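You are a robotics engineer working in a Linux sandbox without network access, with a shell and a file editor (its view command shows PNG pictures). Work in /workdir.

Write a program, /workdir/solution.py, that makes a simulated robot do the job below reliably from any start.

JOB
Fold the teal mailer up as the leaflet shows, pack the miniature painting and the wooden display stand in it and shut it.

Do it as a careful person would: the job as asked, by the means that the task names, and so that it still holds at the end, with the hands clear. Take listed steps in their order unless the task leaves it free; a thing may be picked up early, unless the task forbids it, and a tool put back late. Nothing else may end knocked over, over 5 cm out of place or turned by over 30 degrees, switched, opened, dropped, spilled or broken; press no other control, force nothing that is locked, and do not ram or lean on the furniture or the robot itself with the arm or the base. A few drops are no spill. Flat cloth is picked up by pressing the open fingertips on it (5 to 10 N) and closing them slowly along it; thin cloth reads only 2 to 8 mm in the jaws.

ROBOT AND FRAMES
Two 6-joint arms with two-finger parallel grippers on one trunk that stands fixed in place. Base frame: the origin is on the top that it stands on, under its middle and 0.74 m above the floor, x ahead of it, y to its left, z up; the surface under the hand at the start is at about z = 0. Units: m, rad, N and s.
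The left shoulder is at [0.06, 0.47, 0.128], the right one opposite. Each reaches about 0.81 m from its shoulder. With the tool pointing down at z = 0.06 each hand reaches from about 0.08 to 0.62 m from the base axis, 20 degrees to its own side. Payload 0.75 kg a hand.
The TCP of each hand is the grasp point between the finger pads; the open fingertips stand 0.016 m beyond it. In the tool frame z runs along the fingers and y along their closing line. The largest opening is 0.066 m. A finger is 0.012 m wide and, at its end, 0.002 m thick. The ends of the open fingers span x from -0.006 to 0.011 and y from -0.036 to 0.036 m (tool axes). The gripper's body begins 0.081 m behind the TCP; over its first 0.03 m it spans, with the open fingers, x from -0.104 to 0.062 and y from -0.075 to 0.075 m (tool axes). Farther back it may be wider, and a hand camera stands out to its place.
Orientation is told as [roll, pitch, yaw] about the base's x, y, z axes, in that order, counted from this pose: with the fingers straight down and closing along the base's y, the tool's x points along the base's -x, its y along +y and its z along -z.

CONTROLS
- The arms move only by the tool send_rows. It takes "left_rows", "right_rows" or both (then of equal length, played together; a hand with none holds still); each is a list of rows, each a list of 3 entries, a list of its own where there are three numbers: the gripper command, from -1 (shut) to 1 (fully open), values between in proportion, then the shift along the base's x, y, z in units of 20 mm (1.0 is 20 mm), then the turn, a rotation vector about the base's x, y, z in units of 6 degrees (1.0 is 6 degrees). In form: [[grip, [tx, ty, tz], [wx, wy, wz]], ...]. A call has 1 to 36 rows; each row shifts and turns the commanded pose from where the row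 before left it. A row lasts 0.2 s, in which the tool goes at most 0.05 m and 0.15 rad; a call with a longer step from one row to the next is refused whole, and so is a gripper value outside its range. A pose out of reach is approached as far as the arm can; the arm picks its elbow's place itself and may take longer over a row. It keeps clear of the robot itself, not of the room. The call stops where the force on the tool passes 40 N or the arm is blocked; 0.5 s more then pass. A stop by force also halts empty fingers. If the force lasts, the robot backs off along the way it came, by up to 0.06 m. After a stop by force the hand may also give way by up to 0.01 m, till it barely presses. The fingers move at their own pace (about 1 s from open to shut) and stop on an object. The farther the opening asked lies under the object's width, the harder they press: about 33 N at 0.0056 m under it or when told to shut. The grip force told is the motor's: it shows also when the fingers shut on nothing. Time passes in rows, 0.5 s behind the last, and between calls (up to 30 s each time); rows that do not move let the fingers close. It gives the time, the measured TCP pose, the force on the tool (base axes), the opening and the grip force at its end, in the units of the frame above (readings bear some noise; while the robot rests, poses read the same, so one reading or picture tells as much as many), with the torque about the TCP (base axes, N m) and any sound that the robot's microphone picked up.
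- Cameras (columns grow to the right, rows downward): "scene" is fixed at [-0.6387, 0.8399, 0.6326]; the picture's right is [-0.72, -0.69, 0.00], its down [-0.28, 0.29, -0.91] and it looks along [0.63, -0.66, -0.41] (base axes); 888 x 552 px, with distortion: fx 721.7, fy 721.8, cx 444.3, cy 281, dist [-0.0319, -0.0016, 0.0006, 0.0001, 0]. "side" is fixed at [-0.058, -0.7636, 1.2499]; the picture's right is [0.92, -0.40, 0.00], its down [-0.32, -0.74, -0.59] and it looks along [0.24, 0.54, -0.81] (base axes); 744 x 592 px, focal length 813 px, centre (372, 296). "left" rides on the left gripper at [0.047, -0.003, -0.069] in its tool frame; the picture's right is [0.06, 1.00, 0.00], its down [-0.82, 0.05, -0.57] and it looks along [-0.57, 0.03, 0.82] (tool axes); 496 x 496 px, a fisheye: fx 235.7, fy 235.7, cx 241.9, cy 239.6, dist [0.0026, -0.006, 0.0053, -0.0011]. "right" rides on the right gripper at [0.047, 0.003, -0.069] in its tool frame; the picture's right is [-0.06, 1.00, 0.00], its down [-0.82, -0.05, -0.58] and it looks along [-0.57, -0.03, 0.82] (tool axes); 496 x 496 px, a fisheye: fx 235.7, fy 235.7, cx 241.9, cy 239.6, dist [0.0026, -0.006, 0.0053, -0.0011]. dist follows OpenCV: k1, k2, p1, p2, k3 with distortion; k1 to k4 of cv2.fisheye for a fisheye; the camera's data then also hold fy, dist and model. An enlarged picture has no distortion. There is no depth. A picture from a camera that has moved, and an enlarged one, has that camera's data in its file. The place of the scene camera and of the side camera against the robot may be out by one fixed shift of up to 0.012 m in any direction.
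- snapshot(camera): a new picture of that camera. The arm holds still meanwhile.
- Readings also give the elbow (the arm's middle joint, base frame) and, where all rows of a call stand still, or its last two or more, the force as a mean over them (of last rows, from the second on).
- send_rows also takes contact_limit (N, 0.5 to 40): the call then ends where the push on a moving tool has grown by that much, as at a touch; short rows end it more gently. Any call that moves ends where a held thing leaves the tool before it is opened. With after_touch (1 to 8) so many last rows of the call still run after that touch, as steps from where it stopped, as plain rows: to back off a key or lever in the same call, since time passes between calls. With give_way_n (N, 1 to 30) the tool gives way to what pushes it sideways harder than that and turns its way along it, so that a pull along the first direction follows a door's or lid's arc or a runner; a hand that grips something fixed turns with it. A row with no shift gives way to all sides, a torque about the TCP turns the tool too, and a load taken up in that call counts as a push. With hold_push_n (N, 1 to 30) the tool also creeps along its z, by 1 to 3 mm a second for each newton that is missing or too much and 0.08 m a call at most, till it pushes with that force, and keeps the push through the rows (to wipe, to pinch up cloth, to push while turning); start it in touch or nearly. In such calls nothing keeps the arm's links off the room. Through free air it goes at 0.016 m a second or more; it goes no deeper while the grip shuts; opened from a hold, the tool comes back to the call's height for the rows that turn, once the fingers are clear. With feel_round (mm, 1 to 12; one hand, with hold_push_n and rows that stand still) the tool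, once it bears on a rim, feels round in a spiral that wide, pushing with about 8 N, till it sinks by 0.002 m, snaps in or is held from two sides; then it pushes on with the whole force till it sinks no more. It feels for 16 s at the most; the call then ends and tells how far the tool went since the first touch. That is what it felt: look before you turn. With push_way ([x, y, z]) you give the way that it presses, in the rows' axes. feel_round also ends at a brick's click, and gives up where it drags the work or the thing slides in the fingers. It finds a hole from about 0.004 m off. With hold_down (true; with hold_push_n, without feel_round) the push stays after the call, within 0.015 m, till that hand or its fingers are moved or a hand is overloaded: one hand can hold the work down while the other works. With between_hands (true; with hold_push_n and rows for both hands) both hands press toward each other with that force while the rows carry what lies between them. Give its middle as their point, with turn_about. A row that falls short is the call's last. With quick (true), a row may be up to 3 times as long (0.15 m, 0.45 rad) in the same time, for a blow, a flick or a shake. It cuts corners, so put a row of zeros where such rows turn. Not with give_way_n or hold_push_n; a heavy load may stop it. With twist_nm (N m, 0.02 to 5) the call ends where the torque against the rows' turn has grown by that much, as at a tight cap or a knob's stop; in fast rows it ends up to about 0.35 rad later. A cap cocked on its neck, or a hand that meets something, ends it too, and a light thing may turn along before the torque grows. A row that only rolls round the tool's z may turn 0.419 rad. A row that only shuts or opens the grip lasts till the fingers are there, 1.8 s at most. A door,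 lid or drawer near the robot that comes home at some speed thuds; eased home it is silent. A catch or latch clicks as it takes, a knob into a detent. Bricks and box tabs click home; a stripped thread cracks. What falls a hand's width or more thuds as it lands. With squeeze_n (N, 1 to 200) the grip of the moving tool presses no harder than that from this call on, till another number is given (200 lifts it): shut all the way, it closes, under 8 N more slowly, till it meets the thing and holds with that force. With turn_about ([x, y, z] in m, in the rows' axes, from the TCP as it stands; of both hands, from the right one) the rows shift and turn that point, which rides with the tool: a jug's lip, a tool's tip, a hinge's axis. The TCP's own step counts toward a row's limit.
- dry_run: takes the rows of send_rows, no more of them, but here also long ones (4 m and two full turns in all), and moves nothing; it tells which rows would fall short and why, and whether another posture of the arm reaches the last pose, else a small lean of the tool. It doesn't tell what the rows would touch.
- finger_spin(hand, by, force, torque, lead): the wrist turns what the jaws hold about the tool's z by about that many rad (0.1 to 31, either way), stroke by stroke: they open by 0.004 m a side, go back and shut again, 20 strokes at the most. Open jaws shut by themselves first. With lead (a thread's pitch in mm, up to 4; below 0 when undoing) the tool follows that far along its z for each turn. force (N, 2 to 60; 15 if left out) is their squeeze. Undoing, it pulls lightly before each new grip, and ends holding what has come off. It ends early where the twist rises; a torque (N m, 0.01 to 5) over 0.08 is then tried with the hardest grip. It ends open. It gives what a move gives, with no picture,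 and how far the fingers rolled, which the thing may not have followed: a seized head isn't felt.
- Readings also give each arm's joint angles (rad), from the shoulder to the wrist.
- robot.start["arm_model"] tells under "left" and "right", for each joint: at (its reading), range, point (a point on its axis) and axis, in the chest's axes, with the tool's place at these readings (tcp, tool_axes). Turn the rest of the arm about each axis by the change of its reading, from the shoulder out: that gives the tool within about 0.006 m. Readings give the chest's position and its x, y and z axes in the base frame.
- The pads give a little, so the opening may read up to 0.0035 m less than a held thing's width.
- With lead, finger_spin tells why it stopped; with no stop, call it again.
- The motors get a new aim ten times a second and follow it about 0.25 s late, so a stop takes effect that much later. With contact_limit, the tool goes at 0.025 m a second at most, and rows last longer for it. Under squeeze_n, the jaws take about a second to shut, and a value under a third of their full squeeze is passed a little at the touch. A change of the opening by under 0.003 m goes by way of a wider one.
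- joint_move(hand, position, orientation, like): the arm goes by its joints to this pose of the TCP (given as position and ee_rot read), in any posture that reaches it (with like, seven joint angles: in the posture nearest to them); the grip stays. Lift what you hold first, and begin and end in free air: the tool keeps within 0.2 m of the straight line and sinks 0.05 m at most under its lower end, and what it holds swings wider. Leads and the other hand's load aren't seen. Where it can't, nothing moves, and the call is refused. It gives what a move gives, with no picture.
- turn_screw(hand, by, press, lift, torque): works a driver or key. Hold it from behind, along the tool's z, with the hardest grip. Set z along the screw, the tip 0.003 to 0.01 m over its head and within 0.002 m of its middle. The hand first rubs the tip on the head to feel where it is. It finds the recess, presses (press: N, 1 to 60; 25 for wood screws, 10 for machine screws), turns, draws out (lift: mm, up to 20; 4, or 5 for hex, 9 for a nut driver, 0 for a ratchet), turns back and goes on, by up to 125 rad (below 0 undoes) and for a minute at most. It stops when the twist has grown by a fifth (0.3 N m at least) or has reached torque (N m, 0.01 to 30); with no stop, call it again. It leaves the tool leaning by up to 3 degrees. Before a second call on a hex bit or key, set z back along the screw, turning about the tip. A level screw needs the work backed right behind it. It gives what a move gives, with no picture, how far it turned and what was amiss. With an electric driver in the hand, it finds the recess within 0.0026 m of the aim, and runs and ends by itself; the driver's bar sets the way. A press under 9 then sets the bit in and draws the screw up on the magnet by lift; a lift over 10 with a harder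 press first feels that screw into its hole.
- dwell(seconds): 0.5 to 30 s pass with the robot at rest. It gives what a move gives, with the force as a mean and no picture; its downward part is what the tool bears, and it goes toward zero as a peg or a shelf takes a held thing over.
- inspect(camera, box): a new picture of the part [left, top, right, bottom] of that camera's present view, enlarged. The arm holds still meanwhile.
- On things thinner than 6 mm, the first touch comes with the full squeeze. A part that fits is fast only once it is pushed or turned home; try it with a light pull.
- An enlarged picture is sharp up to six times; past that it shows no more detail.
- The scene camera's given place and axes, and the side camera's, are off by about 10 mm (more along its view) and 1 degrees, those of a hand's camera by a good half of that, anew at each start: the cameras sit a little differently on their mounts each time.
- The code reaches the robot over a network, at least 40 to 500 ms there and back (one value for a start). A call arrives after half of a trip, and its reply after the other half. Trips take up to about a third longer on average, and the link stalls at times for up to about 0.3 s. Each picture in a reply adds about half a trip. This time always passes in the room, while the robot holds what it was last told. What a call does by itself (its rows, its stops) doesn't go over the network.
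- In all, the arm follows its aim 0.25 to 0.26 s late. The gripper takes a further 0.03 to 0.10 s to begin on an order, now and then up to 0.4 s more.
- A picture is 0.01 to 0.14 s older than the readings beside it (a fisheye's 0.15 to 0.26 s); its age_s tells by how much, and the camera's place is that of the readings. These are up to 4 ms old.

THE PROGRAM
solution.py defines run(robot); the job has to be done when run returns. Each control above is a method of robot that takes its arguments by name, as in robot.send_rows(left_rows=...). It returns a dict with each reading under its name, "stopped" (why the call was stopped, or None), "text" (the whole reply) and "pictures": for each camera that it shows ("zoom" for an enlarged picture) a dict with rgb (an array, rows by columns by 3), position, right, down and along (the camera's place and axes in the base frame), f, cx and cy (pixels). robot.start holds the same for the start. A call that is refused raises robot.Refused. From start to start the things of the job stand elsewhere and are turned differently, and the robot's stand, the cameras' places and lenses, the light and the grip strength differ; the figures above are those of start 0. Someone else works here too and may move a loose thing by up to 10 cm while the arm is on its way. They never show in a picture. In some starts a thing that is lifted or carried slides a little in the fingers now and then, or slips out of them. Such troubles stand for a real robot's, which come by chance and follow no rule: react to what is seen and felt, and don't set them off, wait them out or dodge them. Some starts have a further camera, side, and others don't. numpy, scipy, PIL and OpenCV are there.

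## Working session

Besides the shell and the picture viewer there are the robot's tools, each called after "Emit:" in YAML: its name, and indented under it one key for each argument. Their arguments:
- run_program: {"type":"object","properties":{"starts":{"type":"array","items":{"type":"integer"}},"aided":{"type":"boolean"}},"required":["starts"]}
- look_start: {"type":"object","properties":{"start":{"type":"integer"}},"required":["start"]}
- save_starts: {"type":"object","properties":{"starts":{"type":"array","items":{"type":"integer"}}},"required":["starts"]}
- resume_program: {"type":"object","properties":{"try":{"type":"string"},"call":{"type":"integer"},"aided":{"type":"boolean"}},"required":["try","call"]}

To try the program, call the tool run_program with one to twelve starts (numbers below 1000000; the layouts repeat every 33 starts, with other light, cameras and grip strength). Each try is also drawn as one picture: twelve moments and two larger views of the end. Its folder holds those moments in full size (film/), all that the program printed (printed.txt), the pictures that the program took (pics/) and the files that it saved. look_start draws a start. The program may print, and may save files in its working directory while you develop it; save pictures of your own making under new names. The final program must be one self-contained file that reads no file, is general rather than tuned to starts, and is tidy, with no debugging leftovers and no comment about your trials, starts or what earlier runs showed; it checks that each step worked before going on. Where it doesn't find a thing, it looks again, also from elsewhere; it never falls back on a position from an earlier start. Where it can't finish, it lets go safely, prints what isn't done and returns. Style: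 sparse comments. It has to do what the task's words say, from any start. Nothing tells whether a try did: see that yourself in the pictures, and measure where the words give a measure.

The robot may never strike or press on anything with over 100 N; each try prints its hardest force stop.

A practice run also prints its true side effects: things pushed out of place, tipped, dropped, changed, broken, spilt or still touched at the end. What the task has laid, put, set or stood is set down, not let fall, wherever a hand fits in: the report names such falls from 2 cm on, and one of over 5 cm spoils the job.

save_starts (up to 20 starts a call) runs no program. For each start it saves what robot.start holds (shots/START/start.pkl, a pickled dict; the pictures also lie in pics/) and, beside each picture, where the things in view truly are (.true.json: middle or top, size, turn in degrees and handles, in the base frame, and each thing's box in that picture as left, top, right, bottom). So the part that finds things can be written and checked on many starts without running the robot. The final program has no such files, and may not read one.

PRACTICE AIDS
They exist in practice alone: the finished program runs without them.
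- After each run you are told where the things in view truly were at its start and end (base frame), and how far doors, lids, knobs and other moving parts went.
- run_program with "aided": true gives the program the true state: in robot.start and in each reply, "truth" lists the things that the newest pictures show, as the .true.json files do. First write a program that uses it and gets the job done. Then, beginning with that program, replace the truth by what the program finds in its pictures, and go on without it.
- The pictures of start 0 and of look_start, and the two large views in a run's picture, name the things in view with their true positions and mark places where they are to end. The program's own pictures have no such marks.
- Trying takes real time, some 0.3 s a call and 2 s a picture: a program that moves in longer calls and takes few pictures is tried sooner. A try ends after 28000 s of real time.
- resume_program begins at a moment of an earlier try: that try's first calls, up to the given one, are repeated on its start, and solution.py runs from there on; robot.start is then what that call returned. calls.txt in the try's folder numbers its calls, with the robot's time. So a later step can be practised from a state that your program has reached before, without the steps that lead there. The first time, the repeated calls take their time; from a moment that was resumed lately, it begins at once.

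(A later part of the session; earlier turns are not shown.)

```bash
cd /workdir && sed -n 520,980p solution.py
```

```text
    def camera(self, q=None):
        p, R = self.fk((self.q if q is None else q) + self.offset)
        return p + R @ self.mount[0], R @ self.mount[1]

    def plan(self, way, step, swing):
        """Joint angles, grip and push, row by row: along straight lines, or with swing by the joints."""
        q, grip, push, out = self.aim + self.offset, self.grip, self.push, []
        for goal in way:
            p1, R1, grip1, push1 = Goal(*goal)
            p0, R0 = self.fk(q)
            w, grip1 = lg(R1 @ R0.T), grip if grip1 is None else grip1
            n = max(np.linalg.norm(p1 - p0) / step, np.linalg.norm(w) / 0.12, np.linalg.norm(push1 - push) / 6, 1e-3)
            if swing:
                q0, q1 = q, self.posture(p1, R1)
                n = max(n, np.abs(q1 - q0).max() / 0.25)
                path = [self.fk(q0 + (q1 - q0) * s) for s in np.linspace(0, 1, 13)]
                for (a, A), (b, B) in zip(path, path[1:]):
                    n = max(n, 12 * np.linalg.norm(b - a) / 42, 12 * np.linalg.norm(lg(B @ A.T)) / 0.13)
            for s in np.linspace(0, 1, int(np.ceil(n)) + 1)[1:]:
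                for _ in range(20):
                    last, q = q, q0 + (q1 - q0) * s if swing else self.ik(p0 + (p1 - p0) * s, rv(w * s) @ R0, q, most=0.26)
                    out.append((q - self.offset, grip + (grip1 - grip) * s, push + (push1 - push) * s))
                    if np.abs(q - last).max() < 0.255:
                        break
            grip, push = out[-1][1:]
            if not self.reaches(p1, R1, q):
                raise Stuck(f'the {self.name} hand does not reach {p1.round()}')
        return out

    def lead(self, q):
        """The angles to ask for so that the soft joints come to rest at q despite weight, friction and the push."""
        tip, _, P, A = self.links(q)
        load = np.zeros(6)
        for j, masses in ((1, [(1, P[2]), (0.6, P[4]), (0.5, tip)]), (2, [(0.6, P[4]), (0.5, tip)])):
            load[j] = sum(m * np.cross(UP, c - P[j]) @ A[j] for m, c in masses) / 1000
        give = np.cross(A, tip - P) @ self.push / 1000 / STIFFNESS
        return q - 0.023 * load + give + self.heading * (STICTION + [0, 0.0134 * abs(load[1]), 0, 0, 0, 0])

    def learn(self, most):
        (p, R), (a, A) = self.told, self.fk(self.aim)
        if np.linalg.norm(p - a) < most:
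            self.drift += np.r_[p - a, 0.5 * lg(R @ A.T)]

    def row(self, q, grip, push):
        self.heading = np.clip(self.heading + (q - self.aim) / 0.002, -1, 1)
        self.aim, self.grip, self.push = q, grip, push
        (p0, R0), (p1, R1) = self.sent, self.fk(self.lead(q))
        p1, R1 = p1 + self.extra - self.drift[:3], rv(-self.drift[3:]) @ R1
        d, w = p1 - R1 @ TIP - p0 + R0 @ TIP, lg(R1 @ R0.T)
        k = min(1, 49 / (np.linalg.norm(d) + 1e-9), 0.148 / (np.linalg.norm(w) + 1e-9))
        R1 = rv(k * w) @ R0
        self.sent = (p0 + k * d + (R1 - R0) @ TIP, R1)
        return [float(np.clip(grip, -1, 1)), (k * d / 20).tolist(), (np.degrees(k * w) / 6).tolist()]


class Bench:
    def __init__(self, robot):
        self.robot = robot
        self.arms = {side: Arm(robot.start, side) for side in HANDS}
        self.centre, self.yaw, self.angles = np.zeros(3), 0., {}
        self.clicks, self.carrying = 0, None

    @property
    def mailer(self):
        return Mailer(self.centre, self.yaw, self.angles)

    def take(self, reply):
        self.clicks += reply['text'].count('click')
        for arm in self.arms.values():
            if arm.name + '_position' in reply:
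                arm.read(reply)
        return reply

    def move(self, ways, step=35, swing=False, free=False, keep=False, **limits):
        """ways: side -> poses. free: the hands end in the air, so what they lack there is sag."""
        plans = {s: self.arms[s].plan(way if isinstance(way, list) else [way], step, swing) for s, way in ways.items()}
        n = max(map(len, plans.values()), default=0)
        for s in () if keep else ways:
            self.arms[s].extra = np.zeros(3)
        i = 0
        while i < n:
            rows = {HANDS[s] + '_rows': [self.arms[s].row(*plan[min(k, len(plan) - 1)]) for k in range(i, min(i + 36, n))]
                    for s, plan in plans.items()}
            reply = self.take(self.robot.send_rows(**rows, **limits))
            brushed = not self.carrying and re.search(r'in row (\d+).*held thing left', reply['stopped'] or '')
            i += int(brushed[1]) if brushed else 36
            for s, arm in self.arms.items() if reply['stopped'] else ():  # a stop also ends the other hand's push
                arm.sent = arm.told
                plans.setdefault(s, [(arm.aim, arm.grip, arm.push)])
            if reply['stopped'] or 'out of reach' in reply['text']:
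                for s in ways:
                    self.arms[s].halt()
                if not brushed:
                    return False
                i = min(i, n - 1)
        for s in ways if free else ():
            self.arms[s].learn(np.inf if swing else 8)
        return True

    def settle(self, goals, tries=3, within=1.2):
        """Adds to the commands what the loaded hands still lack; the next move begins without it again."""
        for _ in range(tries):
            lack = {s: self.arms[s].goal[0] - self.arms[s].pose[0] for s in goals}
            if max(map(np.linalg.norm, lack.values())) < within:
                break
            for s, d in lack.items():
                self.arms[s].extra += d * min(1, 8 / np.linalg.norm(d))
            if not self.move(goals, keep=True):
                return False
        return True

    def at(self, p, R, shift=(0, 0, 0), grip=None, push=(0, 0, 0)):
        """The hand's pose that puts the point shift of the tool at p, with R, both in the mailer's frame."""
        M = rz(self.yaw)
        return Goal(self.centre + M @ (np.array(p, float) - R @ shift), M @ R, grip, M @ push)

    def local(self, p, R):
        M = rz(self.yaw)
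        return (p - self.centre) @ M, M.T @ R

    def wait(self, seconds):
        self.take(self.robot.dwell(seconds=seconds))

    def snap(self, *sides):
        self.wait(0.5)
        views = [View(self.take(self.robot.snapshot(camera=HANDS[s]))['pictures'][HANDS[s]]) for s in sides]
        for s, view in zip(sides, views):
            view.p, view.R = self.arms[s].camera()
        return views

    def calibrate(self):
        """Finds the joints' offsets, the hand cameras' mounts and the blank's place from views of the blank."""
        shots, corners, x = [], {}, np.zeros(27)
        centre, yaw = self.centre.copy(), self.yaw
        scale = np.r_[30, 30, 10, np.tile(np.r_[np.radians([1, 1, 1, 3, 3, 3]), 6, 3, 6, np.radians([0.7] * 3)], 2)]

        def misfit(x):
            y = x * scale
            self.centre, self.yaw = centre + [*y[:2], 0], yaw + y[2]
            for arm, z in zip(self.arms.values(), y[3:].reshape(2, 12)):
                arm.offset = z[:6]
                arm.mount = (arm.given_mount[0] + z[6:9], rv(z[9:]) @ arm.given_mount[1])
            out = [x]
            for arm, q, _, (seen, Seen), weight in shots:
                p, R = self.local(*arm.camera(q))
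                out.append(weight @ np.r_[seen - p, np.degrees(lg(Seen @ R.T))])
            for arm, (view, px) in corners.items():
                tips = TIP_CORNERS * [1, 33, 1] - TIP
                out.append((view.project((tips - arm.mount[0]) @ arm.mount[1]) - px).ravel() / 0.6)
            return np.concatenate(out)
        flat = Mailer(0 * UP, 0, {})
        for k, (u, v, z, lean, turn) in enumerate([(110, 150, 130, (0, -0.2), 20), (40, 170, 50, (0.1, -0.7), 70),
                                                   (130, 130, 70, (0.3, -0.3), -40), (40, 130, 40, (-0.2, 0), 0),
                                                   (80, 130, 60, (0.3, -0.4), 110)]):
            self.move({s: self.at((u, s * v, z), axes((lean[0], s * lean[1], -1), (-cs(turn), -s * sn(turn), 0)))
                       for s in HANDS}, swing=True, free=True)
            for arm, view in zip(self.arms.values(), self.snap(*HANDS)):
                blank = search([view], self.mailer, 50, 12, 10)[0] if k < 2 else self.mailer
                view.p, view.R = (view.p - blank.centre) @ rz(blank.yaw), rz(-blank.yaw) @ view.R
                cov = fit([view], flat, RIGID, (10, 4), (20, 16, 10, 6, 4, 3))[1][-6:, -6:]
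                if match([view], flat) > 0.6:
                    cov += np.diag(np.repeat([0.4, 0.12], 3) ** 2)
                    shots.append((arm, arm.q, view, (view.p, view.R), np.linalg.cholesky(np.linalg.inv(cov)).T))
                views = [shot[2] for shot in shots if shot[0] is arm]
                if len(views) > 3:
                    corners[arm] = (view, tip_corners(views))
            x = least_squares(misfit, x, loss='soft_l1', f_scale=2).x
            misfit(x)
        return len(corners) == 2


U, V = np.eye(3)[:2]
TILT = rv([0, -0.22, 0])  # leans a hand away from the standing lid
KEPT = 0.57  # the share of a bend that a crease keeps
WORKPLACE, WORK_YAW = np.array([240., 14, 0]), -4
ROCK_SHIFT, ROCK_YAW = np.array([-27., 11, 0]), 4  # the blank is rocked where its lid cannot come down on the leaflet
EARS = {s: (('frontear', s), ('backear', s)) for s in HANDS}
SURVEYS = [{1: (370, 360, -90), -1: (190, -330, 90)}, {1: (330, 400, 60), -1: (270, -390, -130)},
           {1: (150, 230, 0), -1: (130, -200, 0)}]


def above(goal, far):
    return goal._replace(p=goal.p + far * UP)


def grasp_at(place, half):
    return Goal(np.array([*place[:2], 4]), rz(place[2] + half) @ tool(12, 0, 180), 1)


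def outline(item, place, margin=0):
    grid = np.linspace(-1, 1, 7)
    X = np.array([(a, b) for a in grid for b in grid]) * (np.array([item.length, item.width]) / 2 + margin)
    return X @ rz(place[2])[:2, :2].T + place[:2]


def back_off(goal, far, grip=None):
    return Goal(goal.p - far * goal.R[:, 2], goal.R, goal.grip if grip is None else grip)


class Job(Bench):
    def __init__(self, robot):
        super().__init__(robot)
        self.workplace, self.sights, self.views, self.barred, self.retries = WORKPLACE, {}, [], [], 0
        self.places, self.blocks, self.packed, self.cleared = {}, np.zeros((0, 2)), {}, False

    def go(self, ways, **how):
        if not self.move(ways, **how):
            raise Stuck('a hand was stopped on its way')

    def park(self, *sides, x=165.):
        self.go({s: Goal(np.array([x, s * 255, 290]), tool(43, -68, 0, s), 1) for s in sides}, swing=True, free=True)

    def shifted(self, goal, *by):
        return goal._replace(p=goal.p + rz(self.yaw) @ by)

    def approach(self, goals, far=70, near=8, via=(0, 0, 0)):
        self.go({s: self.shifted(back_off(g, far), *via) for s, g in goals.items()}, swing=True, free=True)
        self.go({s: back_off(g, near) for s, g in goals.items()}, step=20, free=True)

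    def leave(self, *sides, far=70, via=(0, 0, 0)):
        here = {s: Goal(*self.arms[s].goal) for s in sides}
        self.go({s: [g, self.shifted(back_off(g, far), *via)] for s, g in here.items()}, step=20)

    def press(self, goals, force):
        """Feels at what height the fingers bear and pushes down from there, well short of the robot's force stop."""
        self.go({s: [g, g._replace(push=-min(force, 12) * UP)] for s, g in goals.items()}, step=4)
        goals = {s: g._replace(p=g.p + UP * (self.arms[s].pose[0] - g.p)[2], push=-force * UP) for s, g in goals.items()}
        self.go(goals)
        over = {s: self.arms[s].force[2] - 27 for s in goals if self.arms[s].force[2] > 30}
        if over:
            self.go({s: goals[s]._replace(push=(f - force) * UP) for s, f in over.items()})

    def hold(self, places, force=22, **way):
        """Presses the base down with shut fingers; places: side -> (u, v, R)."""
        goals = {s: self.at((u, v, 3 + 5.5 * abs(R[2, 0]) + 2.5 * abs(R[2, 1])), R, grip=-1) for s, (u, v, R) in places.items()}
        self.approach(goals, **way)
        self.press(goals, force)

    def on(self, name, angles, u, v, R, force=0, width=0, off=0):
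        """The goal that has a fingertip push on the outer face of a panel."""
        Q, t = fold({**self.angles, **angles})[name][:2]
        n = Q[:, 2]
        off += 5.5 * abs(n @ R[:, 0]) + (0 if width else 2.5 * abs(n @ R[:, 1]))
        return self.at(Q @ (u, v, -off) + t, R, finger(R, -n, width), width / 33 - 1, force * n)

    def pry_wing(self):
        """Lifts the flat left wing between one fingertip at its cut edge and the other on the lid behind its crease."""
        arm, width, pivot = self.arms[1], 58, np.array([205, 91, 3.5])

        def goal(tilt, push=0, out=0, grip=None):
            R = axes(V * sn(tilt) - UP * cs(tilt), -U)
            p = pivot + out * V + UP * max(0, -width * sn(tilt) - 3)
            return self.at(p, R, finger(R, -V, width), grip, -push * UP)
        p, R = goal(45)[:2]
        if not arm.reaches(p, R, arm.posture(p, R)):
            return self.drag((self.centre + (140, 50, 0)) / 2, self.yaw + 8)
        self.approach({1: goal(-5.5, 0, 7, width / 33 - 1)}, 50, 5)
        idle = arm.moment
        self.go({1: [goal(-5.5, 0, 7), goal(-5.5, 6, 7)]}, step=3)
        pivot[2] += (arm.pose[0] - arm.goal[0])[2]
        self.go({1: [goal(-5.5, 0, 7), goal(-5.5, 1)]}, step=3)
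        self.go({1: goal(-5, 20)})
        for tilt in np.arange(-4.4, 1, 0.6):
            self.go({1: goal(tilt, 21)})
            if (arm.moment - idle) @ rz(self.yaw) @ U < -0.35:
                break
        self.go({1: goal(tilt, 21, grip=45 / 33 - 1)}, squeeze_n=13)
        width = arm.width + 3
        self.go({1: [goal(a, 21) for a in np.linspace(tilt + 3, 43, 8)]}, step=3)
        self.wait(2)
        free = goal(43, grip=1)
        self.go({1: [free] * 3}, squeeze_n=200)
        self.go({1: Goal(free.p + 50 * UP, goal(20).R)}, step=12)
        self.angles['wing', 1] = 22

    def swing_lid(self, held, seconds):
        """Takes the left wing between the fingers and swings the lid and the back wall up by it."""
        wing, start = ('wing', 1), self.angles.get('back', 0)
        bent = max(self.angles[wing], 21)

        def goal(back, flap, r, force=0, wider=0):
            R = rv([0, np.radians(6 - 0.47 * back), 0]) @ tool(46 + back / 6.5, -112 - back / 8 - min(0, self.yaw - WORK_YAW), 90)
            return self.on(wing, {'back': back, wing: flap}, 205, 97 + r, R, force, 24 + back / 8 + wider)
        self.approach({1: goal(start, bent - 12, 62, 0, 10)}, 50, 0)
        self.go({1: [goal(start, bent - 6, 42, 0, 10), goal(start, max(30, bent + 3), 28, 1, 5)]
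                 + [goal(a, max(36, bent + 6), 25, 2 + a / 60) for a in np.linspace(start + 5, held + 2, 8)]}, step=8)
        self.wait(seconds)
        self.angles['back'] = end = KEPT * held - 5
        self.angles[wing] = bent = max(27, bent)
        self.go({1: [goal(a, bent - 6, 30) for a in np.linspace(held, end, 4)] + [goal(end, bent - 16, 70)]}, step=12)
        self.leave(1)

    def lift_lid(self):
        u = np.clip(140 - self.centre[0], -25, 5)
        self.hold({-1: (u, 0, tool(8, 90, 0))}, 17 - 2 * self.retries)
        self.swing_lid(74 - u / 2, 4)
        self.leave(-1)

    def route(self, centre, yaw, stages):
        """The blank's middles and turns on its way to a place; it has turned before it arrives."""
        return [(self.centre + k * (centre - self.centre), self.yaw + min(1, 1.5 * k) * (yaw - self.yaw))
                for k in np.linspace(0, 1, stages + 1)[1:]]

    def drag(self, centre, yaw):
        """Slides the flat blank under the fingertips of both hands."""
        places = {s: (0, s * 88, tool(10, -90, 90, s)) for s in HANDS}
        self.hold(places, 6)
        heights = {s: self.arms[s].goal[0][2] for s in HANDS}
        far = max(np.linalg.norm(centre - self.centre), 2.5 * abs(yaw - self.yaw))
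        for self.centre, self.yaw in self.route(centre, yaw, int(far / 15) + 1):
            for s in HANDS:
                heights[s] += np.clip((self.arms[s].force[2] - 10) / 8, -0.5, 3)
            goals = {s: self.at((u, v, heights[s]), R, push=-6 * UP) for s, (u, v, R) in places.items()}
            self.go(goals, step=6)
        self.go({s: g._replace(p=g.p + (g.p - self.arms[s].pose[0]) * [1, 1, 0]) for s, g in goals.items()}, step=6)
        self.leave(1, -1)

    def slide_box(self):
        """Takes the box by its front wall and brings it back to the workplace."""
        front = self.angles['front']
        self.approach({1: self.front_grip(1, front, 0)}, 60, 0)
        self.go({1: self.front_grip(1, front, -1)})
        self.centre, self.yaw = self.workplace, WORK_YAW
        self.go({1: self.front_grip(1, front, -1)}, step=6)
        self.let_go(1)

    def fold_back_wall(self, held=132):
        way = dict(far=12, via=(0, -25, 45))
        self.hold({-1: (-54, -60 - 0.6 * self.centre[1], tool(47, 23 + 4 * self.retries - self.yaw, -96))}, 25, **way)
        self.swing_lid(held, 8)
        self.leave(-1, **way)

    def raise_front_wall(self, held=54):
        """The right hand rocks the blank up by its back wall, so that the left one can take the front wall by its edge.
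        The left one bends it up and brings the blank to the workplace by it."""
        def wall(rock, a, grip=-1):
            (p, R), Q = self.local(*self.along('front', {'front': a}, -104, 66, (cs(slant), -sn(slant), 0), V, 0)[:2]), rv(V * np.radians(rock))
            return self.at(66.5 * U + Q @ (p - 66.5 * U), Q @ R, grip=grip)

        def back(a):
            return self.at((66.5 + 46 * cs(a), -45, 4.5 + 46 * sn(a)), tool(10, 90, 0), grip=-1)
        rock, start, slant = 24, self.angles.get('front', 0) + 6, 36 + 1.2 * max(0, self.yaw - WORK_YAW)
        self.approach({-1: back(self.angles['back'])})
        self.go({-1: back(max(0, self.angles['back'] - rock - 3))}, step=5)
        self.approach({1: wall(rock, start, 1)}, 60, 0)
        self.go({1: wall(rock, start)})
        self.leave(-1)
        self.go({1: [wall(rock * (1 - k), start + (held - start) * k ** 0.7) for k in np.linspace(0, 1, 7)]}, step=8)
        self.centre, self.yaw = self.workplace, WORK_YAW
        self.go({1: wall(0, held)}, step=5)
        self.go({1: [wall(0, 42), wall(0, 42, 0.3), wall(0, 42, 0.3)]})
        self.leave(1, far=50)
        self.angles['front'] = 25

    def fold_front_wall(self, held=146):
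        self.hold({-1: (24, -30, tool(17, 80, 105))})

        def goal(a, force, r=54):
            k = np.clip((a - 90) / 60, 0, 1)
            return self.on('front', {'front': a}, -66.5 - r, 68, tool(50 - 20 * k, -45 - 15 * k, 8 - 12 * k), force)
        start = self.angles['front']
        self.approach({1: goal(start - 10, 0, 85)}, 50, 0)
        self.go({1: [goal(start - 9, 0, 58)] + [goal(a, min(9, 2 + (a - start) / 8)) for a in np.linspace(start, 133, 10)]}, step=7)
        self.go({1: [goal(a, 9 + (a - 133) * 0.7) for a in np.linspace(133, held, 4)]}, step=4)
        self.settle({1: goal(held, 20)})
        self.wait(8)
        self.angles.update({'front': KEPT * held + 4, ('frontear', 1): -28, ('frontear', -1): -28})
        self.go({1: [goal(a, max(0, (a - KEPT * held) / 5)) for a in np.linspace(held, KEPT * held - 10, 5)]}, step=10)
        self.leave(1, -1)

    def fold_ears(self, s, enough=76, held=134):
        self.hold_front(-s, 82)
        skew = s * (self.yaw - WORK_YAW)  # keeps the wrist bent and the hand clear of the leaflet
        for name, end, first, last in ((('backear', s), 1, (53, -103 - min(0, skew), 5), (54, -78, 20)),
                                       (('frontear', s), -1, (36, -95 - skew, 5), (40, -100 - skew, 5))):
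            def goal(a, force, off=0):
                R = tool(*(first + np.subtract(last, first) * max(a, 0) / 140), s)
                return self.on(name, {name: a}, end * 102, s * 155, R, force, off=off)
            start = self.angles.get(name, 0)
            if start > enough:
                continue
            self.approach({s: goal(start, 0, 15 - 3 * end)}, near=0, via=(min(0, 15 * end), 0, 0))
            self.go({s: [goal(a, min(2.5, (a - start) / 15)) for a in np.linspace(start, held, 10)]}, step=9)
            self.settle({s: goal(held, 2.5)})
            self.wait(6)
            self.angles[name] = KEPT * held
            self.go({s: [goal(a, 0) for a in np.linspace(held, KEPT * held - 15, 4)]}, step=12)
            self.leave(s, far=80)
        self.angles['back'] -= 3
        self.let_go(-s)

    def let_go(self, s, grip=0.1, far=75):
        p, R = self.arms[s].goal
        self.go({s: [Goal(p, R, grip)] * 3 + [back_off(Goal(p, R), far)]}, step=20)

    def across(self, name, angles, u, v, R, grip, push=0):
        """The goal that has the fingertips on both faces of a panel, with the tool as near to R as that allows."""
        Q, t = fold({**self.angles, **angles})[name][:2]
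        n = Q[:, 2]
        R = axes(R[:, 2] - n * (n @ R[:, 2]), R[:, 0] - n * (n @ R[:, 0]))
        return self.at(Q @ (u, v, HALF) + t, R, grip=grip, push=-push * UP)

    def raise_side(self, s):
        """The far hand tilts the blank by its front wall, so that the near one gets a finger under the side flap."""
        def wall(a, grip, push=0):
            return self.across('front', {'front': a}, -112, -35 * s, tool(14, 90, 0, s), grip, push)

        def flap(a, r, z=0):
            R = tool(46, -90 + a / 9, 90, s)
            return self.at((-25, s * (108.3 + r * cs(a)), r * sn(a) + z), R, finger(R, s * V, 40), 40 / 33 - 1)
        if min(self.angles[ear] for ear in EARS[s]) < 70:  # an ear that stands out jams the wall
            return self.fold_ears(s, 70)
        front = self.angles['front']
        self.go({-s: back_off(wall(front, 0), 50), s: flap(0, 148, 50)}, swing=True, free=True)
        self.go({-s: wall(front, 0), s: flap(0, 148, 8)}, step=20, free=True)
        self.go({-s: wall(front, -1)})
        self.go({-s: self.shifted(wall(front, -1), 0, 0, 28)}, step=10)
        self.go({s: flap(0, 119, 7)}, step=10)
        self.go({-s: [wall(front, -1), wall(88, -1, 18)]}, step=8)
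        self.go({s: [flap(a, 116) for a in np.linspace(15, 88, 6)]}, step=9)
        self.wait(4)
        self.go({s: [flap(70, 116), flap(45, 116), flap(33, 116), flap(28, 160)]}, step=14)
        self.let_go(-s)
        self.angles.update({'front': 86, ('outer', s): 44})

    def straddle(self, s, outer, top, inner, r, lean, force=0, gap=0, off=0):
        """One fingertip on the inner wall's outer face, r from its crease, and the other outside the outer wall."""
        Q, t = fold({('outer', s): outer, ('top', s): top, ('inner', s): inner})['inner', s][:2]
        p, R = Q @ (0, s * (178 + r), -off - 1) + t, TILT @ tool(lean, -90, -90, s)
        width = np.clip((110 + gap + 58 * cs(outer) - s * p[1]) / cs(lean), 0, 62)
        return self.at(p, R, finger(R, -s * V, width + 4 * (top + inner < 85)), width / 33 - 1, force * Q[:, 2])

    def front_grip(self, side, front, grip):
        return self.across('front', {'front': front}, -112, 62 * side, tool(36, -90, 0, side), grip)

    def hold_front(self, side, front=88):
        """Takes the front wall between the fingers, upright, and presses the box down by it."""
        self.approach({side: self.front_grip(side, self.angles['front'], 0)}, 60, 0)
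        self.go({side: self.front_grip(side, self.angles['front'], -1)})
        self.press({side: self.front_grip(side, front, -1)}, 20)
        self.angles['front'] = front

    def hold_lid(self, side):
        """Takes the lid by its side and presses the box down by it; gives the goal that stands the back wall upright."""
        def lid(a, grip=-1):
            bend = max(self.angles.get('lid', 0), (a - back) / 4)
            return self.along('lid', {'back': a, 'lid': bend}, 165, 82 * side, (-cs(72), -side * sn(72), 0), -U, grip)
        back = self.angles['back']
        self.approach({side: lid(back, 0.2)}, 85, 0)
        self.go({side: lid(back)})
        self.go({side: lid(max(back, 76))}, step=6)
        self.press({side: lid(max(back, 76))}, 12)
        return self.shifted(lid(89), 0, 0, (self.arms[side].goal[0] - lid(max(back, 76)).p)[2])._replace(push=-16 * UP)

    def roll_side(self, s):
        """Rolls the top and the inner wall over the ears."""
        def roll(*way):
            self.go({s: [self.straddle(s, *w) for w in way]}, step=6)

        def push(a):
```

```bash
cd /workdir && sed -n 980,1430p solution.py
```

```text
        def push(a):
            R = TILT @ tool(21, -90, -90, s)
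            return self.at((0, s * (111 + 63 * cs(a)), 63 * sn(a) - 4 - (a - outer) / 6), R, finger(R, s * V, 52), 52 / 33 - 1)
        outer, top, inner = (self.angles.get((name, s), 0) for name in ('outer', 'top', 'inner'))
        curled = top + inner > 78
        upright = self.hold_front(-s) if self.angles.get(('outer', -s), 0) > 80 else self.hold_lid(-s)
        if curled:
            self.approach({s: push(outer - 6)}, 50, 0)
            self.go({s: [push(a) for a in np.linspace(outer, 90, 5)]}, step=6)
        else:
            self.approach({s: self.straddle(s, outer - 4, top, inner, 58, 16, 0, 60, 22)}, 10, 0, (0, 20 * s, 0))
            roll((outer, top, inner, 56, 16, 1, 60, 4), (60, top + 3, inner + 3, 52, 16, 2, 60, 2), (78, top + 5, inner + 5, 46, 16, 2, 60),
                 (89, top + 10, 9, 40, 16, 3, 60))
        if upright:
            self.go({-s: upright}, step=5)
        if not curled:
            roll((90, max(36, top + 15), 13, 37, 20, 4, 20))
            roll((90, max(52, top + 20), 12, 31, 26, 3, 20), (90, max(68, top + 25), 12, 35, 22, 3, 3))
        roll((90, 85, 12, 35, 13, 3))
        roll((90, 104, 12, 34, 8, 3))
        self.wait(4)
        roll((90, 102, 30, 38, 3, 3), (90, 100, 45, 46, 0, 2))
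        roll((90, 99, 58, 54, 0, 2))
        self.lock_side(s)
        self.angles.update({'back': 88, ('outer', s): 90, ('top', s): 81, ('inner', s): 98, ('frontear', s): 90, ('backear', s): 90})
        self.let_go(-s, far=120 if upright else 85)

    def pinch(self, s, width, z=14, down=0):
        return self.at((0, s * (110 - max(width, 10) / 2), z), TILT @ tool(0, -90, -90, s), grip=width / 33 - 1, push=-down * UP)

    def lock_side(self, s):
        """Pinches the inner wall's foot over the slots and eases off, so that its tabs drop in."""
        self.go({s: [self.pinch(s, w) for w in (26, 22, 18, 14, 10, 5, 0, 0, 0)]})
        self.go({s: [self.pinch(s, 6.5)] * 3 + [self.pinch(s, 6.5, 13, 20)] * 3})
        self.go({s: [self.pinch(s, *w) for w in ((7.5, 13, 10), (9.6, 13), (9.6, 13), (13,), (13,))]})
        self.let_go(s, -0.1, 80)

    def press_ridge(self, s, v, R, force):
        """Presses shut fingers on the top of a side wall."""
        goal = self.at((0, s * v, 66 + 2.5 * abs(R[2, 1])), R, grip=-1)
        self.approach({s: above(goal, 8)}, 50, 0)
        self.press({s: goal}, force)
        if self.arms[s].pose[0][2] < 60:
            raise Stuck('the fingers missed the side wall')

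    def seat_tabs(self, s, clicks):
        """Presses the side wall down, and pinches it again where fewer clicks than these have been heard."""
        self.press_ridge(s, 102.5, TILT @ tool(0, -90, -90, s), 14)
        self.wait(1)
        self.leave(s, far=25)
        if self.clicks < clicks:
            self.go({s: [self.pinch(s, 26, 85)._replace(grip=0.4), self.pinch(s, 46, 60), self.pinch(s, 40)]}, step=12)
            self.lock_side(s)

    def along(self, name, angles, u, v, way, camera, grip):
        """The goal that takes a panel with the tool in its plane; way and camera are given on the flat blank."""
        Q, t = fold({**self.angles, **angles})[name][:2]
        return self.at(Q @ (u, v, HALF) + t, Q @ axes(way, camera), grip=grip)

    def bend_wings(self, held=94, lean=50):
        """Both hands turn a wing each, so that their twists on the lid cancel."""
        def goals(share, grip, end=held):
            return {s: self.along(('wing', s), {('wing', s): start[s] + (end - start[s]) * share}, 208, s * 120,
                                  (-cs(lean), -s * sn(lean), 0), -U, grip) for s in HANDS}

        def turn(shares):
            self.go({s: [goals(k, -1)[s] for k in shares] for s in HANDS}, step=8)
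        start = {s: self.angles.get(('wing', s), 0) for s in HANDS}
        self.approach(goals(0, 0.3), 75, 0)
        self.go(goals(0, -1))
        turn(np.linspace(0, 1, 9))
        self.wait(3)
        turn(np.linspace(1, 0.55, 4))
        self.go({s: [Goal(*self.arms[s].goal, 0.3)] * 3 for s in HANDS})
        self.leave(1, -1)
        self.angles.update({('wing', s): KEPT * held for s in HANDS})

    def pinch_wing(self, s, lean=68):
        """One finger sweeps the wing round while the other passes behind the lid; then the jaws crease it."""
        Q, t = fold(self.angles)['lid'][:2]

        def goals(*way):
            return [self.at(Q @ (208, s * v, width / 2 - 3) + t, Q @ axes((-cs(lean), -s * sn(lean), 0), -U), grip=width / 33 - 1)
                    for v, width in way]
        self.hold_front(-s)
        self.approach({s: goals((140, 37))[0]}, 40, 0)
        self.go({s: goals((120, 37), (98, 43), (78, 37), (68, 28), (66, 18))}, step=7)
        self.go({s: goals(*[(66, 8)] * 6, *[(66, w) for w in (20, 32, 44, 56, 66, 66, 66)])})
        self.go({s: goals((165, 66))}, step=15)
        self.angles['wing', s] = 91
        self.let_go(-s)

    def bend_tuck(self, held=105, lean=32):
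        def goal(a, grip=-1):
            return self.along('tuck', {'tuck': a}, 281, -66, (-cs(lean), sn(lean), 0), -U, grip)
        start = self.angles.get('tuck', 0)
        self.hold_front(1)
        self.approach({-1: goal(start, 0.3)}, 65, 0)
        self.go({-1: goal(start)})
        self.go({-1: [goal(a) for a in np.linspace(start, held, 9)]}, step=8)
        self.wait(2)
        self.go({-1: [goal(a) for a in np.linspace(held, 0.54 * held, 4)]}, step=8)
        self.angles['tuck'] = 0.54 * held
        self.let_go(-1, 0.3)
        self.let_go(1)

    def corner(self, lid, tuck, r, pitch, gap=0, off=0, force=0):
        """One fingertip on the tuck, r from its crease, and the other over the lid."""
        placed = fold({**self.angles, 'lid': lid, 'tuck': tuck})
        (Q, t), (L, l) = placed['tuck'][:2], placed['lid'][:2]
        p, R = Q @ (259.1 + r, 10, -off - 1) + t, rv([0, -np.radians(pitch), 0]) @ tool(25, -90, 0, -1)
        across = R[:, 1] * np.sign(R[0, 1])
        width = np.clip(((p - l) @ L[:, 2] + 1 + gap) / max(0.05, -across @ L[:, 2]), 0, 66)
        return self.at(p, R, finger(R, -U, width), width / 33 - 1, force * Q[:, 2])

    def shut_lid(self):
        """The right hand steers the corner of lid and tuck in while the left one holds the box down by its side wall."""
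        def steer(*way):
            self.go({-1: [corner(*w) for w in way]}, step=6)
            if np.linalg.norm(right.pose[0] - right.goal[0]) > 26:
                self.go({-1: Goal(*right.pose)})
                raise Stuck('the lid is caught')

        def corner(lid, tuck, r, *more):
            lid = max(lid, start)
            return self.corner(lid, tuck, r, np.interp(lid, (6, 25, 40, 55, 66), (-20, -10, 3, 17, 26)), *more)

        def home(u, z, pitch, width=66, push=0):
            R = rv([0, -np.radians(pitch), 0]) @ tool(25, -90, 0, -1)
            return self.at((u, 10, z), R, finger(R, U, width), width / 33 - 1, -push * (UP + U / 2))
        start, tuck, left, right = self.angles.get('lid', 0), self.angles['tuck'], self.arms[1], self.arms[-1]
        self.press_ridge(1, 104, tool(45, -90, 90), 18)
        self.go({1: Goal(*left.goal, push=left.push + 5 * rz(self.yaw) @ V)})  # draws the wall out of the wing's way
        self.approach({-1: corner(0, tuck, 42, 12, 8)}, 50, 0)
        steer((0, tuck, 42, 10), (6, 80, 42, 6, 0, 2))
        self.angles['back'] = 89
        steer((12, 98, 42, 3, 0, 3), (25, 106, 42, 1, 0, 3), (40, 106, 42, 0, 0, 3))
        steer((55, 110, 41, 0, 0, 4), (66, 110, 40, 0, 0, 4))
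        steer((73, 110, 37, 0, 0, 3), (79, 110, 33, 0, 0, 3))
        self.go({-1: [home(-11, 82, 15, 59), home(-14, 80, 3), home(-19, 76, -10)]}, step=4)
        self.go({-1: [home(-24, 72, -10, push=4), home(-24, 68, -10, push=10)]}, step=4)
        self.wait(5)
        self.angles.update(back=90, lid=91, tuck=88)
        self.go({-1: home(-24, 80, -10)}, step=4)
        self.leave(1, -1)

    def press_lid(self):
        def goal(z, push=0):
            return self.at((-44, 0, z), tool(20, -90, 0), grip=-1, push=-push * UP)
        self.approach({1: goal(66 + 115 * cs(self.angles['lid']))}, 50, 12)
        self.go({1: [goal(72, 3), goal(68, 6)]}, step=4)
        self.go({1: goal(67, 10)})
        self.wait(5)
        self.angles.update(lid=90, tuck=90)
        self.go({1: goal(80)}, step=4)
        self.leave(1)

    def reachable(self, s, grasp):
        arm = copy.deepcopy(self.arms[s])
        grasp = grasp._replace(p=grasp.p + 5 * unit((arm.points[0] - grasp.p) * [1, 1, 0]))
        try:
            rows = [arm.row(*r) for r in arm.plan([above(grasp, 70)], 50, True)]
            rows += [arm.row(*r) for r in arm.plan([grasp], 35, False)]
            return 'fall short' not in self.robot.dry_run(**{arm.name + '_rows': rows})['text']
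        except (Stuck, self.robot.Refused):
            return False

    def choose_grasp(self, s, place):
        """A grasp that the arm can take there, if it can with the long side of the hand away from the mailer and the wall."""
        def cost(g):
            tail = g.p + g.R @ (-120, 0, -150)
            barred = any(np.linalg.norm(g.p - other.p) < 20 and g.R[:, 0] @ other.R[:, 0] > 0 for other in self.barred)
            return g.R[1, 0] * s + 0.2 * abs(self.arms[s].posture(g.p, g.R)[5]) + max(0, tail[0] - 550) / 15 + 9 * barred
        grasps = sorted((grasp_at(place, half) for half in (0, 180)), key=cost)
        return next((grasp for grasp in grasps if self.reachable(s, grasp)), None)

    def survey(self, *items):
        """Looks over the table from one place after another till the items show in full."""
        views = list(self.views)
        for poses in SURVEYS:
            self.go({s: Goal(np.array([x, y, 250.]), tool(0, toward, 0), 1) for s, (x, y, toward) in poses.items()}, swing=True, free=True)
            views = self.snap(*HANDS) + views
            found = {item: Plan(views, (300, 0), (360, 600), 3, item.z).find(item) for item in ITEMS}
            if all(found[item][1] > 0.6 for item in items):
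                break
        self.places = {item: place for item, (place, share) in found.items() if share > 0.35}
        self.blocks = Plan(views, (300, 0), (360, 600), 3, 8).blocks()
        for item in items:
            if item not in self.places:
                raise Stuck(f'the {item.name} is nowhere to be seen')

    def spot(self, item, s, near):
        place, share = Plan(self.snap(s), near, (90, 90), 1, item.z).find(item)
        if share < 0.5 or np.linalg.norm((place - near)[:2]) > 35:
            raise Stuck(f'the {item.name} is not where it was')
        return place

    def pick(self, item, s, grasp):
        arm, place = self.arms[s], self.places[item]
        for height in (110, 60):
            if not self.move({s: above(grasp, height)}, swing=True, free=True):
                self.barred.append(grasp)
                raise Stuck(f'the way to the {item.name} is barred')
            now = self.spot(item, s, place)
            grasp = Goal(grasp.p + [*(now - place)[:2], 0], rz((now[2] - place[2] + 90) % 180 - 90) @ grasp.R, 1)
            place = now
        self.go({s: above(grasp, 24)}, step=20, free=True)
        self.move({s: grasp}, step=8, contact_limit=22)
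        if arm.pose[0][2] > 13:
            raise Stuck(f'the fingers came down on the {item.name}')
        self.move({s: [Goal(*arm.goal, -1)] * 3})
        if abs(arm.width + 1.5 - item.width) > 5:
            raise Stuck(f'the fingers missed the {item.name}')
        grasp = Goal(*arm.pose)
        self.carrying = item, s, grasp
        self.go({s: above(grasp, 28)}, step=10)
        return grasp

    def put(self, item, s, goal):
        self.go({s: above(goal, 22)}, step=15, free=True)
        if self.arms[s].width < item.width - 8:
            raise Stuck(f'the {item.name} slipped out')
        self.move({s: [goal, goal._replace(push=-3 * UP)]}, step=4, contact_limit=22)
        self.carrying = None
        self.go({s: [Goal(*self.arms[s].goal, min(1, (item.width + 14) / 33 - 1))] * 4})
        self.go({s: [above(goal, 70), above(goal, 95)._replace(grip=1)]}, step=25)

    def in_the_way(self, item, place, margin=10):
        """Whether the item lies where the blank will slide or the hands will work."""
        X = outline(item, place, margin)
        for centre, yaw in self.route(self.workplace + ROCK_SHIFT, ROCK_YAW, 6) + [(self.workplace, WORK_YAW)]:
            u, v = ((X - centre[:2]) @ rz(yaw)[:2, :2]).T
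            if ((abs(u) < 62) & (abs(v) < 243) | (abs(u) < 125) & (abs(v) < 168)).any():
                return True
        return ((abs(u + 25) < 25) & (abs(v) < 298) | (abs(u + 170) < 70) & (abs(v - 25) < 160)).any()

    def free_places(self, item, s, turns, margin):
        """Places within the hand's easy reach that are clear of the mailer and the other things, the nearest first."""
        start = self.places[item]
        others = np.vstack([self.blocks] + [outline(i, p) for i, p in self.places.items() if i is not item])

        def free(place):
            X = (outline(item, place, 20) - self.centre[:2]) @ rz(self.yaw)[:2, :2]
            return 205 < np.hypot(*(place[:2] - self.arms[s].points[0, :2])) < 400 and not self.in_the_way(item, place, margin) and \
                (panel_at(X) < 0).all() and np.linalg.norm(others - place[:2], axis=1).min(initial=99) > 70
        spots = [np.array([x, s * y, a]) for x in range(40, 420 if s > 0 else 320, 30) for y in range(250, 500, 30) for a in turns]
        return sorted(filter(free, spots), key=lambda p: np.hypot(*(p - start)[:2]) + 0.3 * abs((p[2] - start[2] + 90) % 180 - 90))

    def set_aside(self, item, s, grasp):
        """Carries the item, low over the table, to a free place."""
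        for spot in self.free_places(item, s, (0, 45, 90, 135), 25)[:25]:
            turn = rz((spot[2] - self.places[item][2] + 90) % 180 - 90)
            if self.reachable(s, Goal(np.array([*spot[:2], 4]), turn @ grasp.R)):
                grasp = self.pick(item, s, grasp)
                goal = Goal(np.array([*spot[:2], grasp.p[2]]), turn @ grasp.R)
                self.go({s: above(goal, 28)}, step=20)
                return self.put(item, s, goal)
        raise Stuck(f'there is no free place for the {item.name}')

    def draw_out(self, item, s):
        """Slides an item that lies too near the shoulder for a grasp to a free place, under the fingertips."""
        place, spots = self.places[item], self.free_places(item, s, self.places[item][2:], 15)
        if not spots:
            raise Stuck(f'there is no free place for the {item.name}')
        x, y = self.arms[s].points[0, :2] - place[:2]
        goal = Goal(np.array([*place[:2], 14]), tool(20, np.degrees(np.arctan2(y, x)), 180), 1)
        self.go({s: above(goal, 90)}, swing=True, free=True)
        goal = Goal(np.array([*self.spot(item, s, place)[:2], 14]), goal.R, -1)
        self.go({s: [above(goal, 70), above(goal, 12)]}, step=15, free=True)
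        self.press({s: goal}, 7)
        p, R = self.arms[s].goal
        self.go({s: Goal(np.array([*spots[0][:2] + 8 * unit(spots[0][:2] - p[:2]), p[2]]), R, push=-7 * UP)}, step=5)
        self.leave(s)

    def clear_away(self):
        """Chooses a workplace clear of the blocks and moves the next item that would be in the way there."""
        self.survey(*ITEMS)
        near = self.blocks[self.blocks[:, 0] < 380] + [-8, 10]
        for shift in range(0, 40, 5):
            self.workplace = WORKPLACE + shift * V
            if all((panel_at((near - self.workplace[:2]) @ rz(WORK_YAW + a)[:2, :2]) < 0).all() for a in (0, 5)):
                break
        for item, place in self.places.items():
            s = 1 if place[1] > 0 else -1
            grasp = self.choose_grasp(s, place)
            if not grasp or self.in_the_way(item, place):
                self.park(-s)
                return self.set_aside(item, s, grasp) if grasp else self.draw_out(item, s)
        self.cleared = True

    def pack(self, item):
        def over(v, z):
            return self.at((0, v, z), tool(12, 0, 180))

        def in_box(place):
            return (place[:2] - self.centre[:2]) @ rz(self.yaw)[:2, :2]
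        self.survey(item)
        place = self.places[item]
        s = 1 if in_box(place)[1] > 0 else -1
        if np.abs(in_box(place) / [60, 95]).max() > 1:
            self.park(-s)
            grasp = self.choose_grasp(s, place)
            if not grasp:
                return self.draw_out(item, s)
            grasp = self.pick(item, s, grasp)
            stage, v = over(s * 300, 45), -35 * np.sign(sum(self.packed.values()) or -s)
            self.go({s: Goal(stage.p, grasp.R)}, step=30)
            self.go({s: stage}, swing=True, free=True)
            self.go({s: [over(s * 190, 45), over(s * 160, 95), over(v, 95)]}, step=25, free=True)
            self.put(item, s, over(v, grasp.p[2] + 3))
            place = self.spot(item, s, np.r_[over(v, 0).p[:2], 0])
            self.go({s: over(s * 220, 130)})
        self.packed[item] = in_box(place)[1]

    def retreat(self):
        """Sets down what is carried, lets go of the mailer and draws both hands back."""
        for arm in self.arms.values():
            arm.halt()
        if self.carrying:
            item, s, grasp = self.carrying
            self.carrying, (p, R) = None, self.arms[s].goal
            if self.arms[s].width > item.width - 8:
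                self.go({s: [Goal(np.r_[p[:2], 100], R), Goal(np.r_[grasp.p[:2], 100], R)]})
                self.go({s: above(grasp, 60)}, swing=True, free=True)
                self.put(item, s, grasp)
        for s, arm in self.arms.items():
            if arm.goal[0][2] < 240:
                loose = Goal(*arm.goal, min(1, arm.width / 33 - 0.3))
                self.move({s: [loose] * 3}, squeeze_n=200)
                self.move({s: back_off(loose, 100 if arm.goal[0][2] < 160 else 60)}, step=20)

    def find_blank(self):
        views = [View(self.robot.start['pictures'][name]) for name in HANDS.values()]
        for x in (165, 250, 165):
            blank, share = search(views, search(views, Mailer((220, 0, 0), 0, {}), 180, 72, 20)[0], 40, 16, 10)
            self.centre, self.yaw = blank.centre, blank.yaw
            if share > 0.2 and self.calibrate():
                break
            self.park(1, -1, x=x)
            views = self.snap(*HANDS)
        else:
            raise Stuck('the mailer is nowhere to be seen')
        self.park(1, -1)
        views = self.snap(*HANDS)
        blank = track(views, [self.mailer], [])
        blank = self.mailer if np.linalg.norm(blank.centre - self.centre) < 10 and abs(blank.yaw - self.yaw) < 3 else blank
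        for s, view in zip(HANDS, views):
            p, R = view.p, view.R
            fit([view], blank, RIGID, (2, 1), (10, 6, 4, 3))
            self.sights[s] = view.p - p, view.R @ R.T
        self.centre, self.yaw, self.views = blank.centre, blank.yaw, views

    def look(self, before, loose):
        """Parks the hands and measures where the mailer stands and how far it is folded."""
        for x in (165, 120, 210):
            self.park(1, -1, x=x)
            self.views = self.snap(*HANDS)
            for view, (shift, turn) in zip(self.views, self.sights.values()):
                view.p, view.R = view.p + shift, turn @ view.R
            mailer = track(self.views, [self.mailer, before], loose)
            if match(self.views, mailer) < 0.65:
                every = [h for h in NAMES[1:] if h in loose or h[0] not in ('top', 'inner')]
                mailer = track(self.views, [mailer, self.mailer, before], every)
            if match(self.views, mailer) > 0.45:
                self.centre, self.yaw, self.angles = mailer.centre, mailer.yaw, mailer.angles
                return
        raise Stuck('the mailer does not look as it should')

    def attempt(self, act, loose=()):
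        before = self.mailer
        try:
            act()
        except (Stuck, self.robot.Refused) as trouble:
            print(f'Backing off: {trouble}.')
            self.retreat()
        self.look(before, loose)

    def astray(self, centre, yaw, far, turn):
        return np.linalg.norm(self.centre - centre) > far or abs(self.yaw - yaw) > turn

    def achieve(self, what, act, done, loose=(), tries=6):
        for self.retries in range(tries):
            if done():
                return
            if self.angles.get('front', 0) > 70 and self.angles.get('lid', 0) < 20 and self.astray(self.workplace, WORK_YAW, 26, 10):
                self.attempt(self.slide_box)
            self.attempt(act, loose)
        if not done():
            raise Stuck(f'it did not work to {what}')

    def bend(self, what, act, least, *hinges, also=()):
        self.achieve(what, act, lambda: min(self.angles.get(h, 0) for h in hinges) > least, hinges + also)

    def shut(self, least):
        """Whether back wall and lid are bent by that much in all, with the tuck inside the front wall."""
        Q, t = fold(self.angles)['tuck'][:2]
        return self.angles['back'] + self.angles['lid'] > least and (Q @ (315.5, 0, HALF) + t)[0] > -77

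    def erect(self):
        self.find_blank()
        self.achieve('clear the workplace', self.clear_away, lambda: self.cleared, tries=7)
        self.bend('pry up the left wing', self.pry_wing, 14, ('wing', 1))
        self.bend('lift the lid', self.lift_lid, 18, 'back', also=(('wing', 1),))
        for _ in range(3):
            if self.astray(self.workplace + ROCK_SHIFT, ROCK_YAW, 14, 7):
                self.attempt(lambda: self.drag(self.workplace + ROCK_SHIFT, ROCK_YAW))
        self.bend('raise the front wall', self.raise_front_wall, 18, 'front')
        self.bend('fold up the back wall', self.fold_back_wall, 60, 'back', also=(('wing', 1),))
        self.bend('fold up the front wall', self.fold_front_wall, 74, 'front', also=(('frontear', 1), ('frontear', -1)))
        for s, side in HANDS.items():
            self.bend(f'fold in the {side} ears', lambda: self.fold_ears(s), 71, *EARS[s], also=EARS[1])
        for s, side in HANDS.items():
            clicks = self.clicks + 2
            self.bend(f'raise the {side} wall', lambda: self.raise_side(s), 30, ('outer', s), also=EARS[s])
            self.bend(f'roll in the {side} wall', lambda: self.roll_side(s), 83, ('outer', s), also=(('top', s), ('inner', s)))
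            self.angles.update({('top', s): 81, ('inner', s): 98})
            for _ in range(3):
                self.attempt(lambda: self.seat_tabs(s, clicks), EARS[-1] if s > 0 else ())
                if self.clicks >= clicks:
                    break
            else:
                print(f'The {side} tabs were not heard to click home, but the wall stands.')

    def fill(self):
        for item in ITEMS:
            self.achieve(f'pack the {item.name}', lambda: self.pack(item), lambda: item in self.packed)

    def close(self):
        self.bend('bend the wings', self.bend_wings, 40, ('wing', 1), ('wing', -1))
        self.bend('bend the tuck', self.bend_tuck, 40, 'tuck')
        for s in (-1, 1):
            self.bend(f'crease the {HANDS[s]} wing', lambda: self.pinch_wing(s), 81, ('wing', s))
        self.achieve('tuck the lid in', self.shut_lid, lambda: self.shut(158), ('lid', 'tuck'))
        if not self.shut(177):
            self.attempt(self.press_lid, ('lid', 'tuck'))
        self.achieve('press the lid home', self.press_lid, lambda: self.shut(172), ('lid', 'tuck'))


def run(robot):
    job = Job(robot)
    left = {'folding the mailer up': job.erect, 'packing it': job.fill, 'shutting it': job.close}
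    try:
        for name in list(left):
            left[name]()
            del left[name]
        print('The mailer is folded up, packed and shut.')
    except (Stuck, robot.Refused, ValueError) as trouble:
        print(f'Not done: {", ".join(left)}; {trouble}.')
        with suppress(Stuck, robot.Refused):
            job.retreat()
            job.park(1, -1)
```

```bash
cd /workdir && cat final.py; head -12 vis.py tips.py core.py job.py | head -70; grep -n -B12 -A8 "lid is caught" runs/095_start355/printed.txt | cut -c1-260
```

```text
import re
HEAD = '''"""Folds a roll-end mailer up, packs a painting and its stand in it and shuts it.

The hand cameras fit a model of the card to what they see before and after every step. Lengths are in mm and angles in
degrees, but for joint angles and rotation vectors. Sides are 1 (left) and -1 (right).
"""
import copy
import re
from collections import namedtuple
from contextlib import suppress
from functools import cached_property

import cv2
import numpy as np
from scipy.ndimage import map_coordinates
from scipy.optimize import least_squares
from scipy.spatial.transform import Rotation

'''
parts = [re.sub(r'(?m)^(from \S+ import .*|import \S+)\n', '', open(f).read()).strip() for f in ('vis.py', 'tips.py', 'core.py', 'job.py')]
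src = HEAD + '\n\n\n'.join(parts) + '\n'
compile(src, 's', 'exec')
open('solution.py', 'w').write(src)
==> vis.py <==
import copy
from collections import namedtuple
from contextlib import suppress
from functools import cached_property
import cv2
import numpy as np
from scipy.ndimage import map_coordinates
from scipy.spatial.transform import Rotation

UP = np.array([0., 0, 1])



==> tips.py <==
from vis import *
def tip_corners(views):
    """The two corners of each open fingertip in a hand camera's pictures: left pair, then right pair."""
    light = np.percentile([v.light for v in views], 80, axis=0).astype(np.float32)
    x0, y0 = (views[0].c - [200, 130]).astype(int)
    fine = cv2.resize(light[y0:y0 + 220, x0:x0 + 400], None, fx=4, fy=4, interpolation=cv2.INTER_CUBIC)
    level = (np.percentile(fine, 15) + cv2.dilate(fine, np.ones((25, 25)))) / 2
    dark = cv2.morphologyEx((fine < np.minimum(level, 100)).astype(np.uint8), cv2.MORPH_OPEN, np.ones((5, 5)))
    out = []
    for side, half in ((1, dark[:, :800]), (-1, dark[:, :799:-1])):
        loops = cv2.findContours(np.ascontiguousarray(half), cv2.RETR_EXTERNAL, cv2.CHAIN_APPROX_NONE)[0]
        c = max(loops, key=cv2.contourArea)[:, 0].astype(float)

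==> core.py <==
from vis import *
from tips import *
import re
from scipy.optimize import least_squares

HANDS = {1: 'left', -1: 'right'}
JOINTS = [0, 1, 3, 4, 5, 6]
TIP = np.array([4, 0, 15.5])
TIP_CORNERS = np.array([(9, -1, 15.1), (-1.1, -1, 15.2), (9, 1, 15.1), (-1.1, 1, 15.2)])
STICTION = np.array([2.7, 3.7, 6.3, 1.8, 3, 1.5]) * 1e-3
STIFFNESS = np.array([80, 280, 250, 80, 180, 40])
Goal = namedtuple('Goal', 'p R grip push', defaults=(None, (0, 0, 0)))

==> job.py <==
from core import *

U, V = np.eye(3)[:2]
TILT = rv([0, -0.22, 0])  # leans a hand away from the standing lid
KEPT = 0.57  # the share of a bend that a crease keeps
WORKPLACE, WORK_YAW = np.array([240., 14, 0]), -4
ROCK_SHIFT, ROCK_YAW = np.array([-27., 11, 0]), 4  # the blank is rocked where its lid cannot come down on the leaflet
EARS = {s: (('frontear', s), ('backear', s)) for s in HANDS}
SURVEYS = [{1: (370, 360, -90), -1: (190, -330, 90)}, {1: (330, 400, 60), -1: (270, -390, -130)},
           {1: (150, 230, 0), -1: (130, -200, 0)}]
```

```bash
cd /workdir && sed -i 's/|import \\S+)\\n/|import \\S+( as \\S+)?)\\n/' final.py && python3 final.py && sed -n 1,24p solution.py; python3 -m pyflakes solution.py 2>/dev/null; cat lg.sh; ls runs/095_start355; grep -c . runs/095_start355/*.txt
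```

```text
"""Folds a roll-end mailer up, packs a painting and its stand in it and shuts it.

The hand cameras fit a model of the card to what they see before and after every step. Lengths are in mm and angles in
degrees, but for joint angles and rotation vectors. Sides are 1 (left) and -1 (right).
"""
import copy
import re
from collections import namedtuple
from contextlib import suppress
from functools import cached_property

import cv2
import numpy as np
from scipy.ndimage import map_coordinates
from scipy.optimize import least_squares
from scipy.spatial.transform import Rotation

UP = np.array([0., 0, 1])


def rv(v):
    return Rotation.from_rotvec(v).as_matrix()


# lg.sh run : the lines that tell of trouble
for d in runs/$1_*; do echo "== $d"; python3 - $d <<'P'
import sys,re
last=None; L=open(sys.argv[1]+'/log.txt').read().split('\n'); prev=''; n=0
steps=[l.split('@')[0] for l in L if l.startswith('>')]
for l in L:
    l=l.rstrip()
    if l.startswith('>'):
        k=l.split('@')[0]; rep=steps.count(k)>1 and k not in('> drag ','> clear the workplace ') and (k!='> seat ' or steps.count(k)>2)
        if rep or 'ERR' in l or 'press' in k or 'slide' in k or re.search(r' m0\.[0-6]',l): print(l[:170])
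    elif re.match(r'\d+ ',l):
        if 'stopped' in l and 'held thing' not in l or 'reach' in l: print(l[:200])
    elif l.startswith('  survey') or l.startswith('  spot') or l.startswith('  packed') or not l: pass
    else: print(l[:170] if not l.startswith('DONE') else re.sub(r' (l|r)(fe|be|o)=90','',l))
P
done
calls.txt
film.png
log.txt
printed.txt
rec.pkl
s115.pkl
s132.pkl
s151.pkl
s180.pkl
s208.pkl
s223.pkl
s24.pkl
s250.pkl
s261.pkl
s276.pkl
s302.pkl
s313.pkl
s344.pkl
s35.pkl
s375.pkl
s388.pkl
s406.pkl
s423.pkl
s439.pkl
s462.pkl
s483.pkl
s50.pkl
s69.pkl
s85.pkl
s99.pkl
solution.py
runs/095_start355/calls.txt:484
runs/095_start355/log.txt:84
runs/095_start355/printed.txt:0
```

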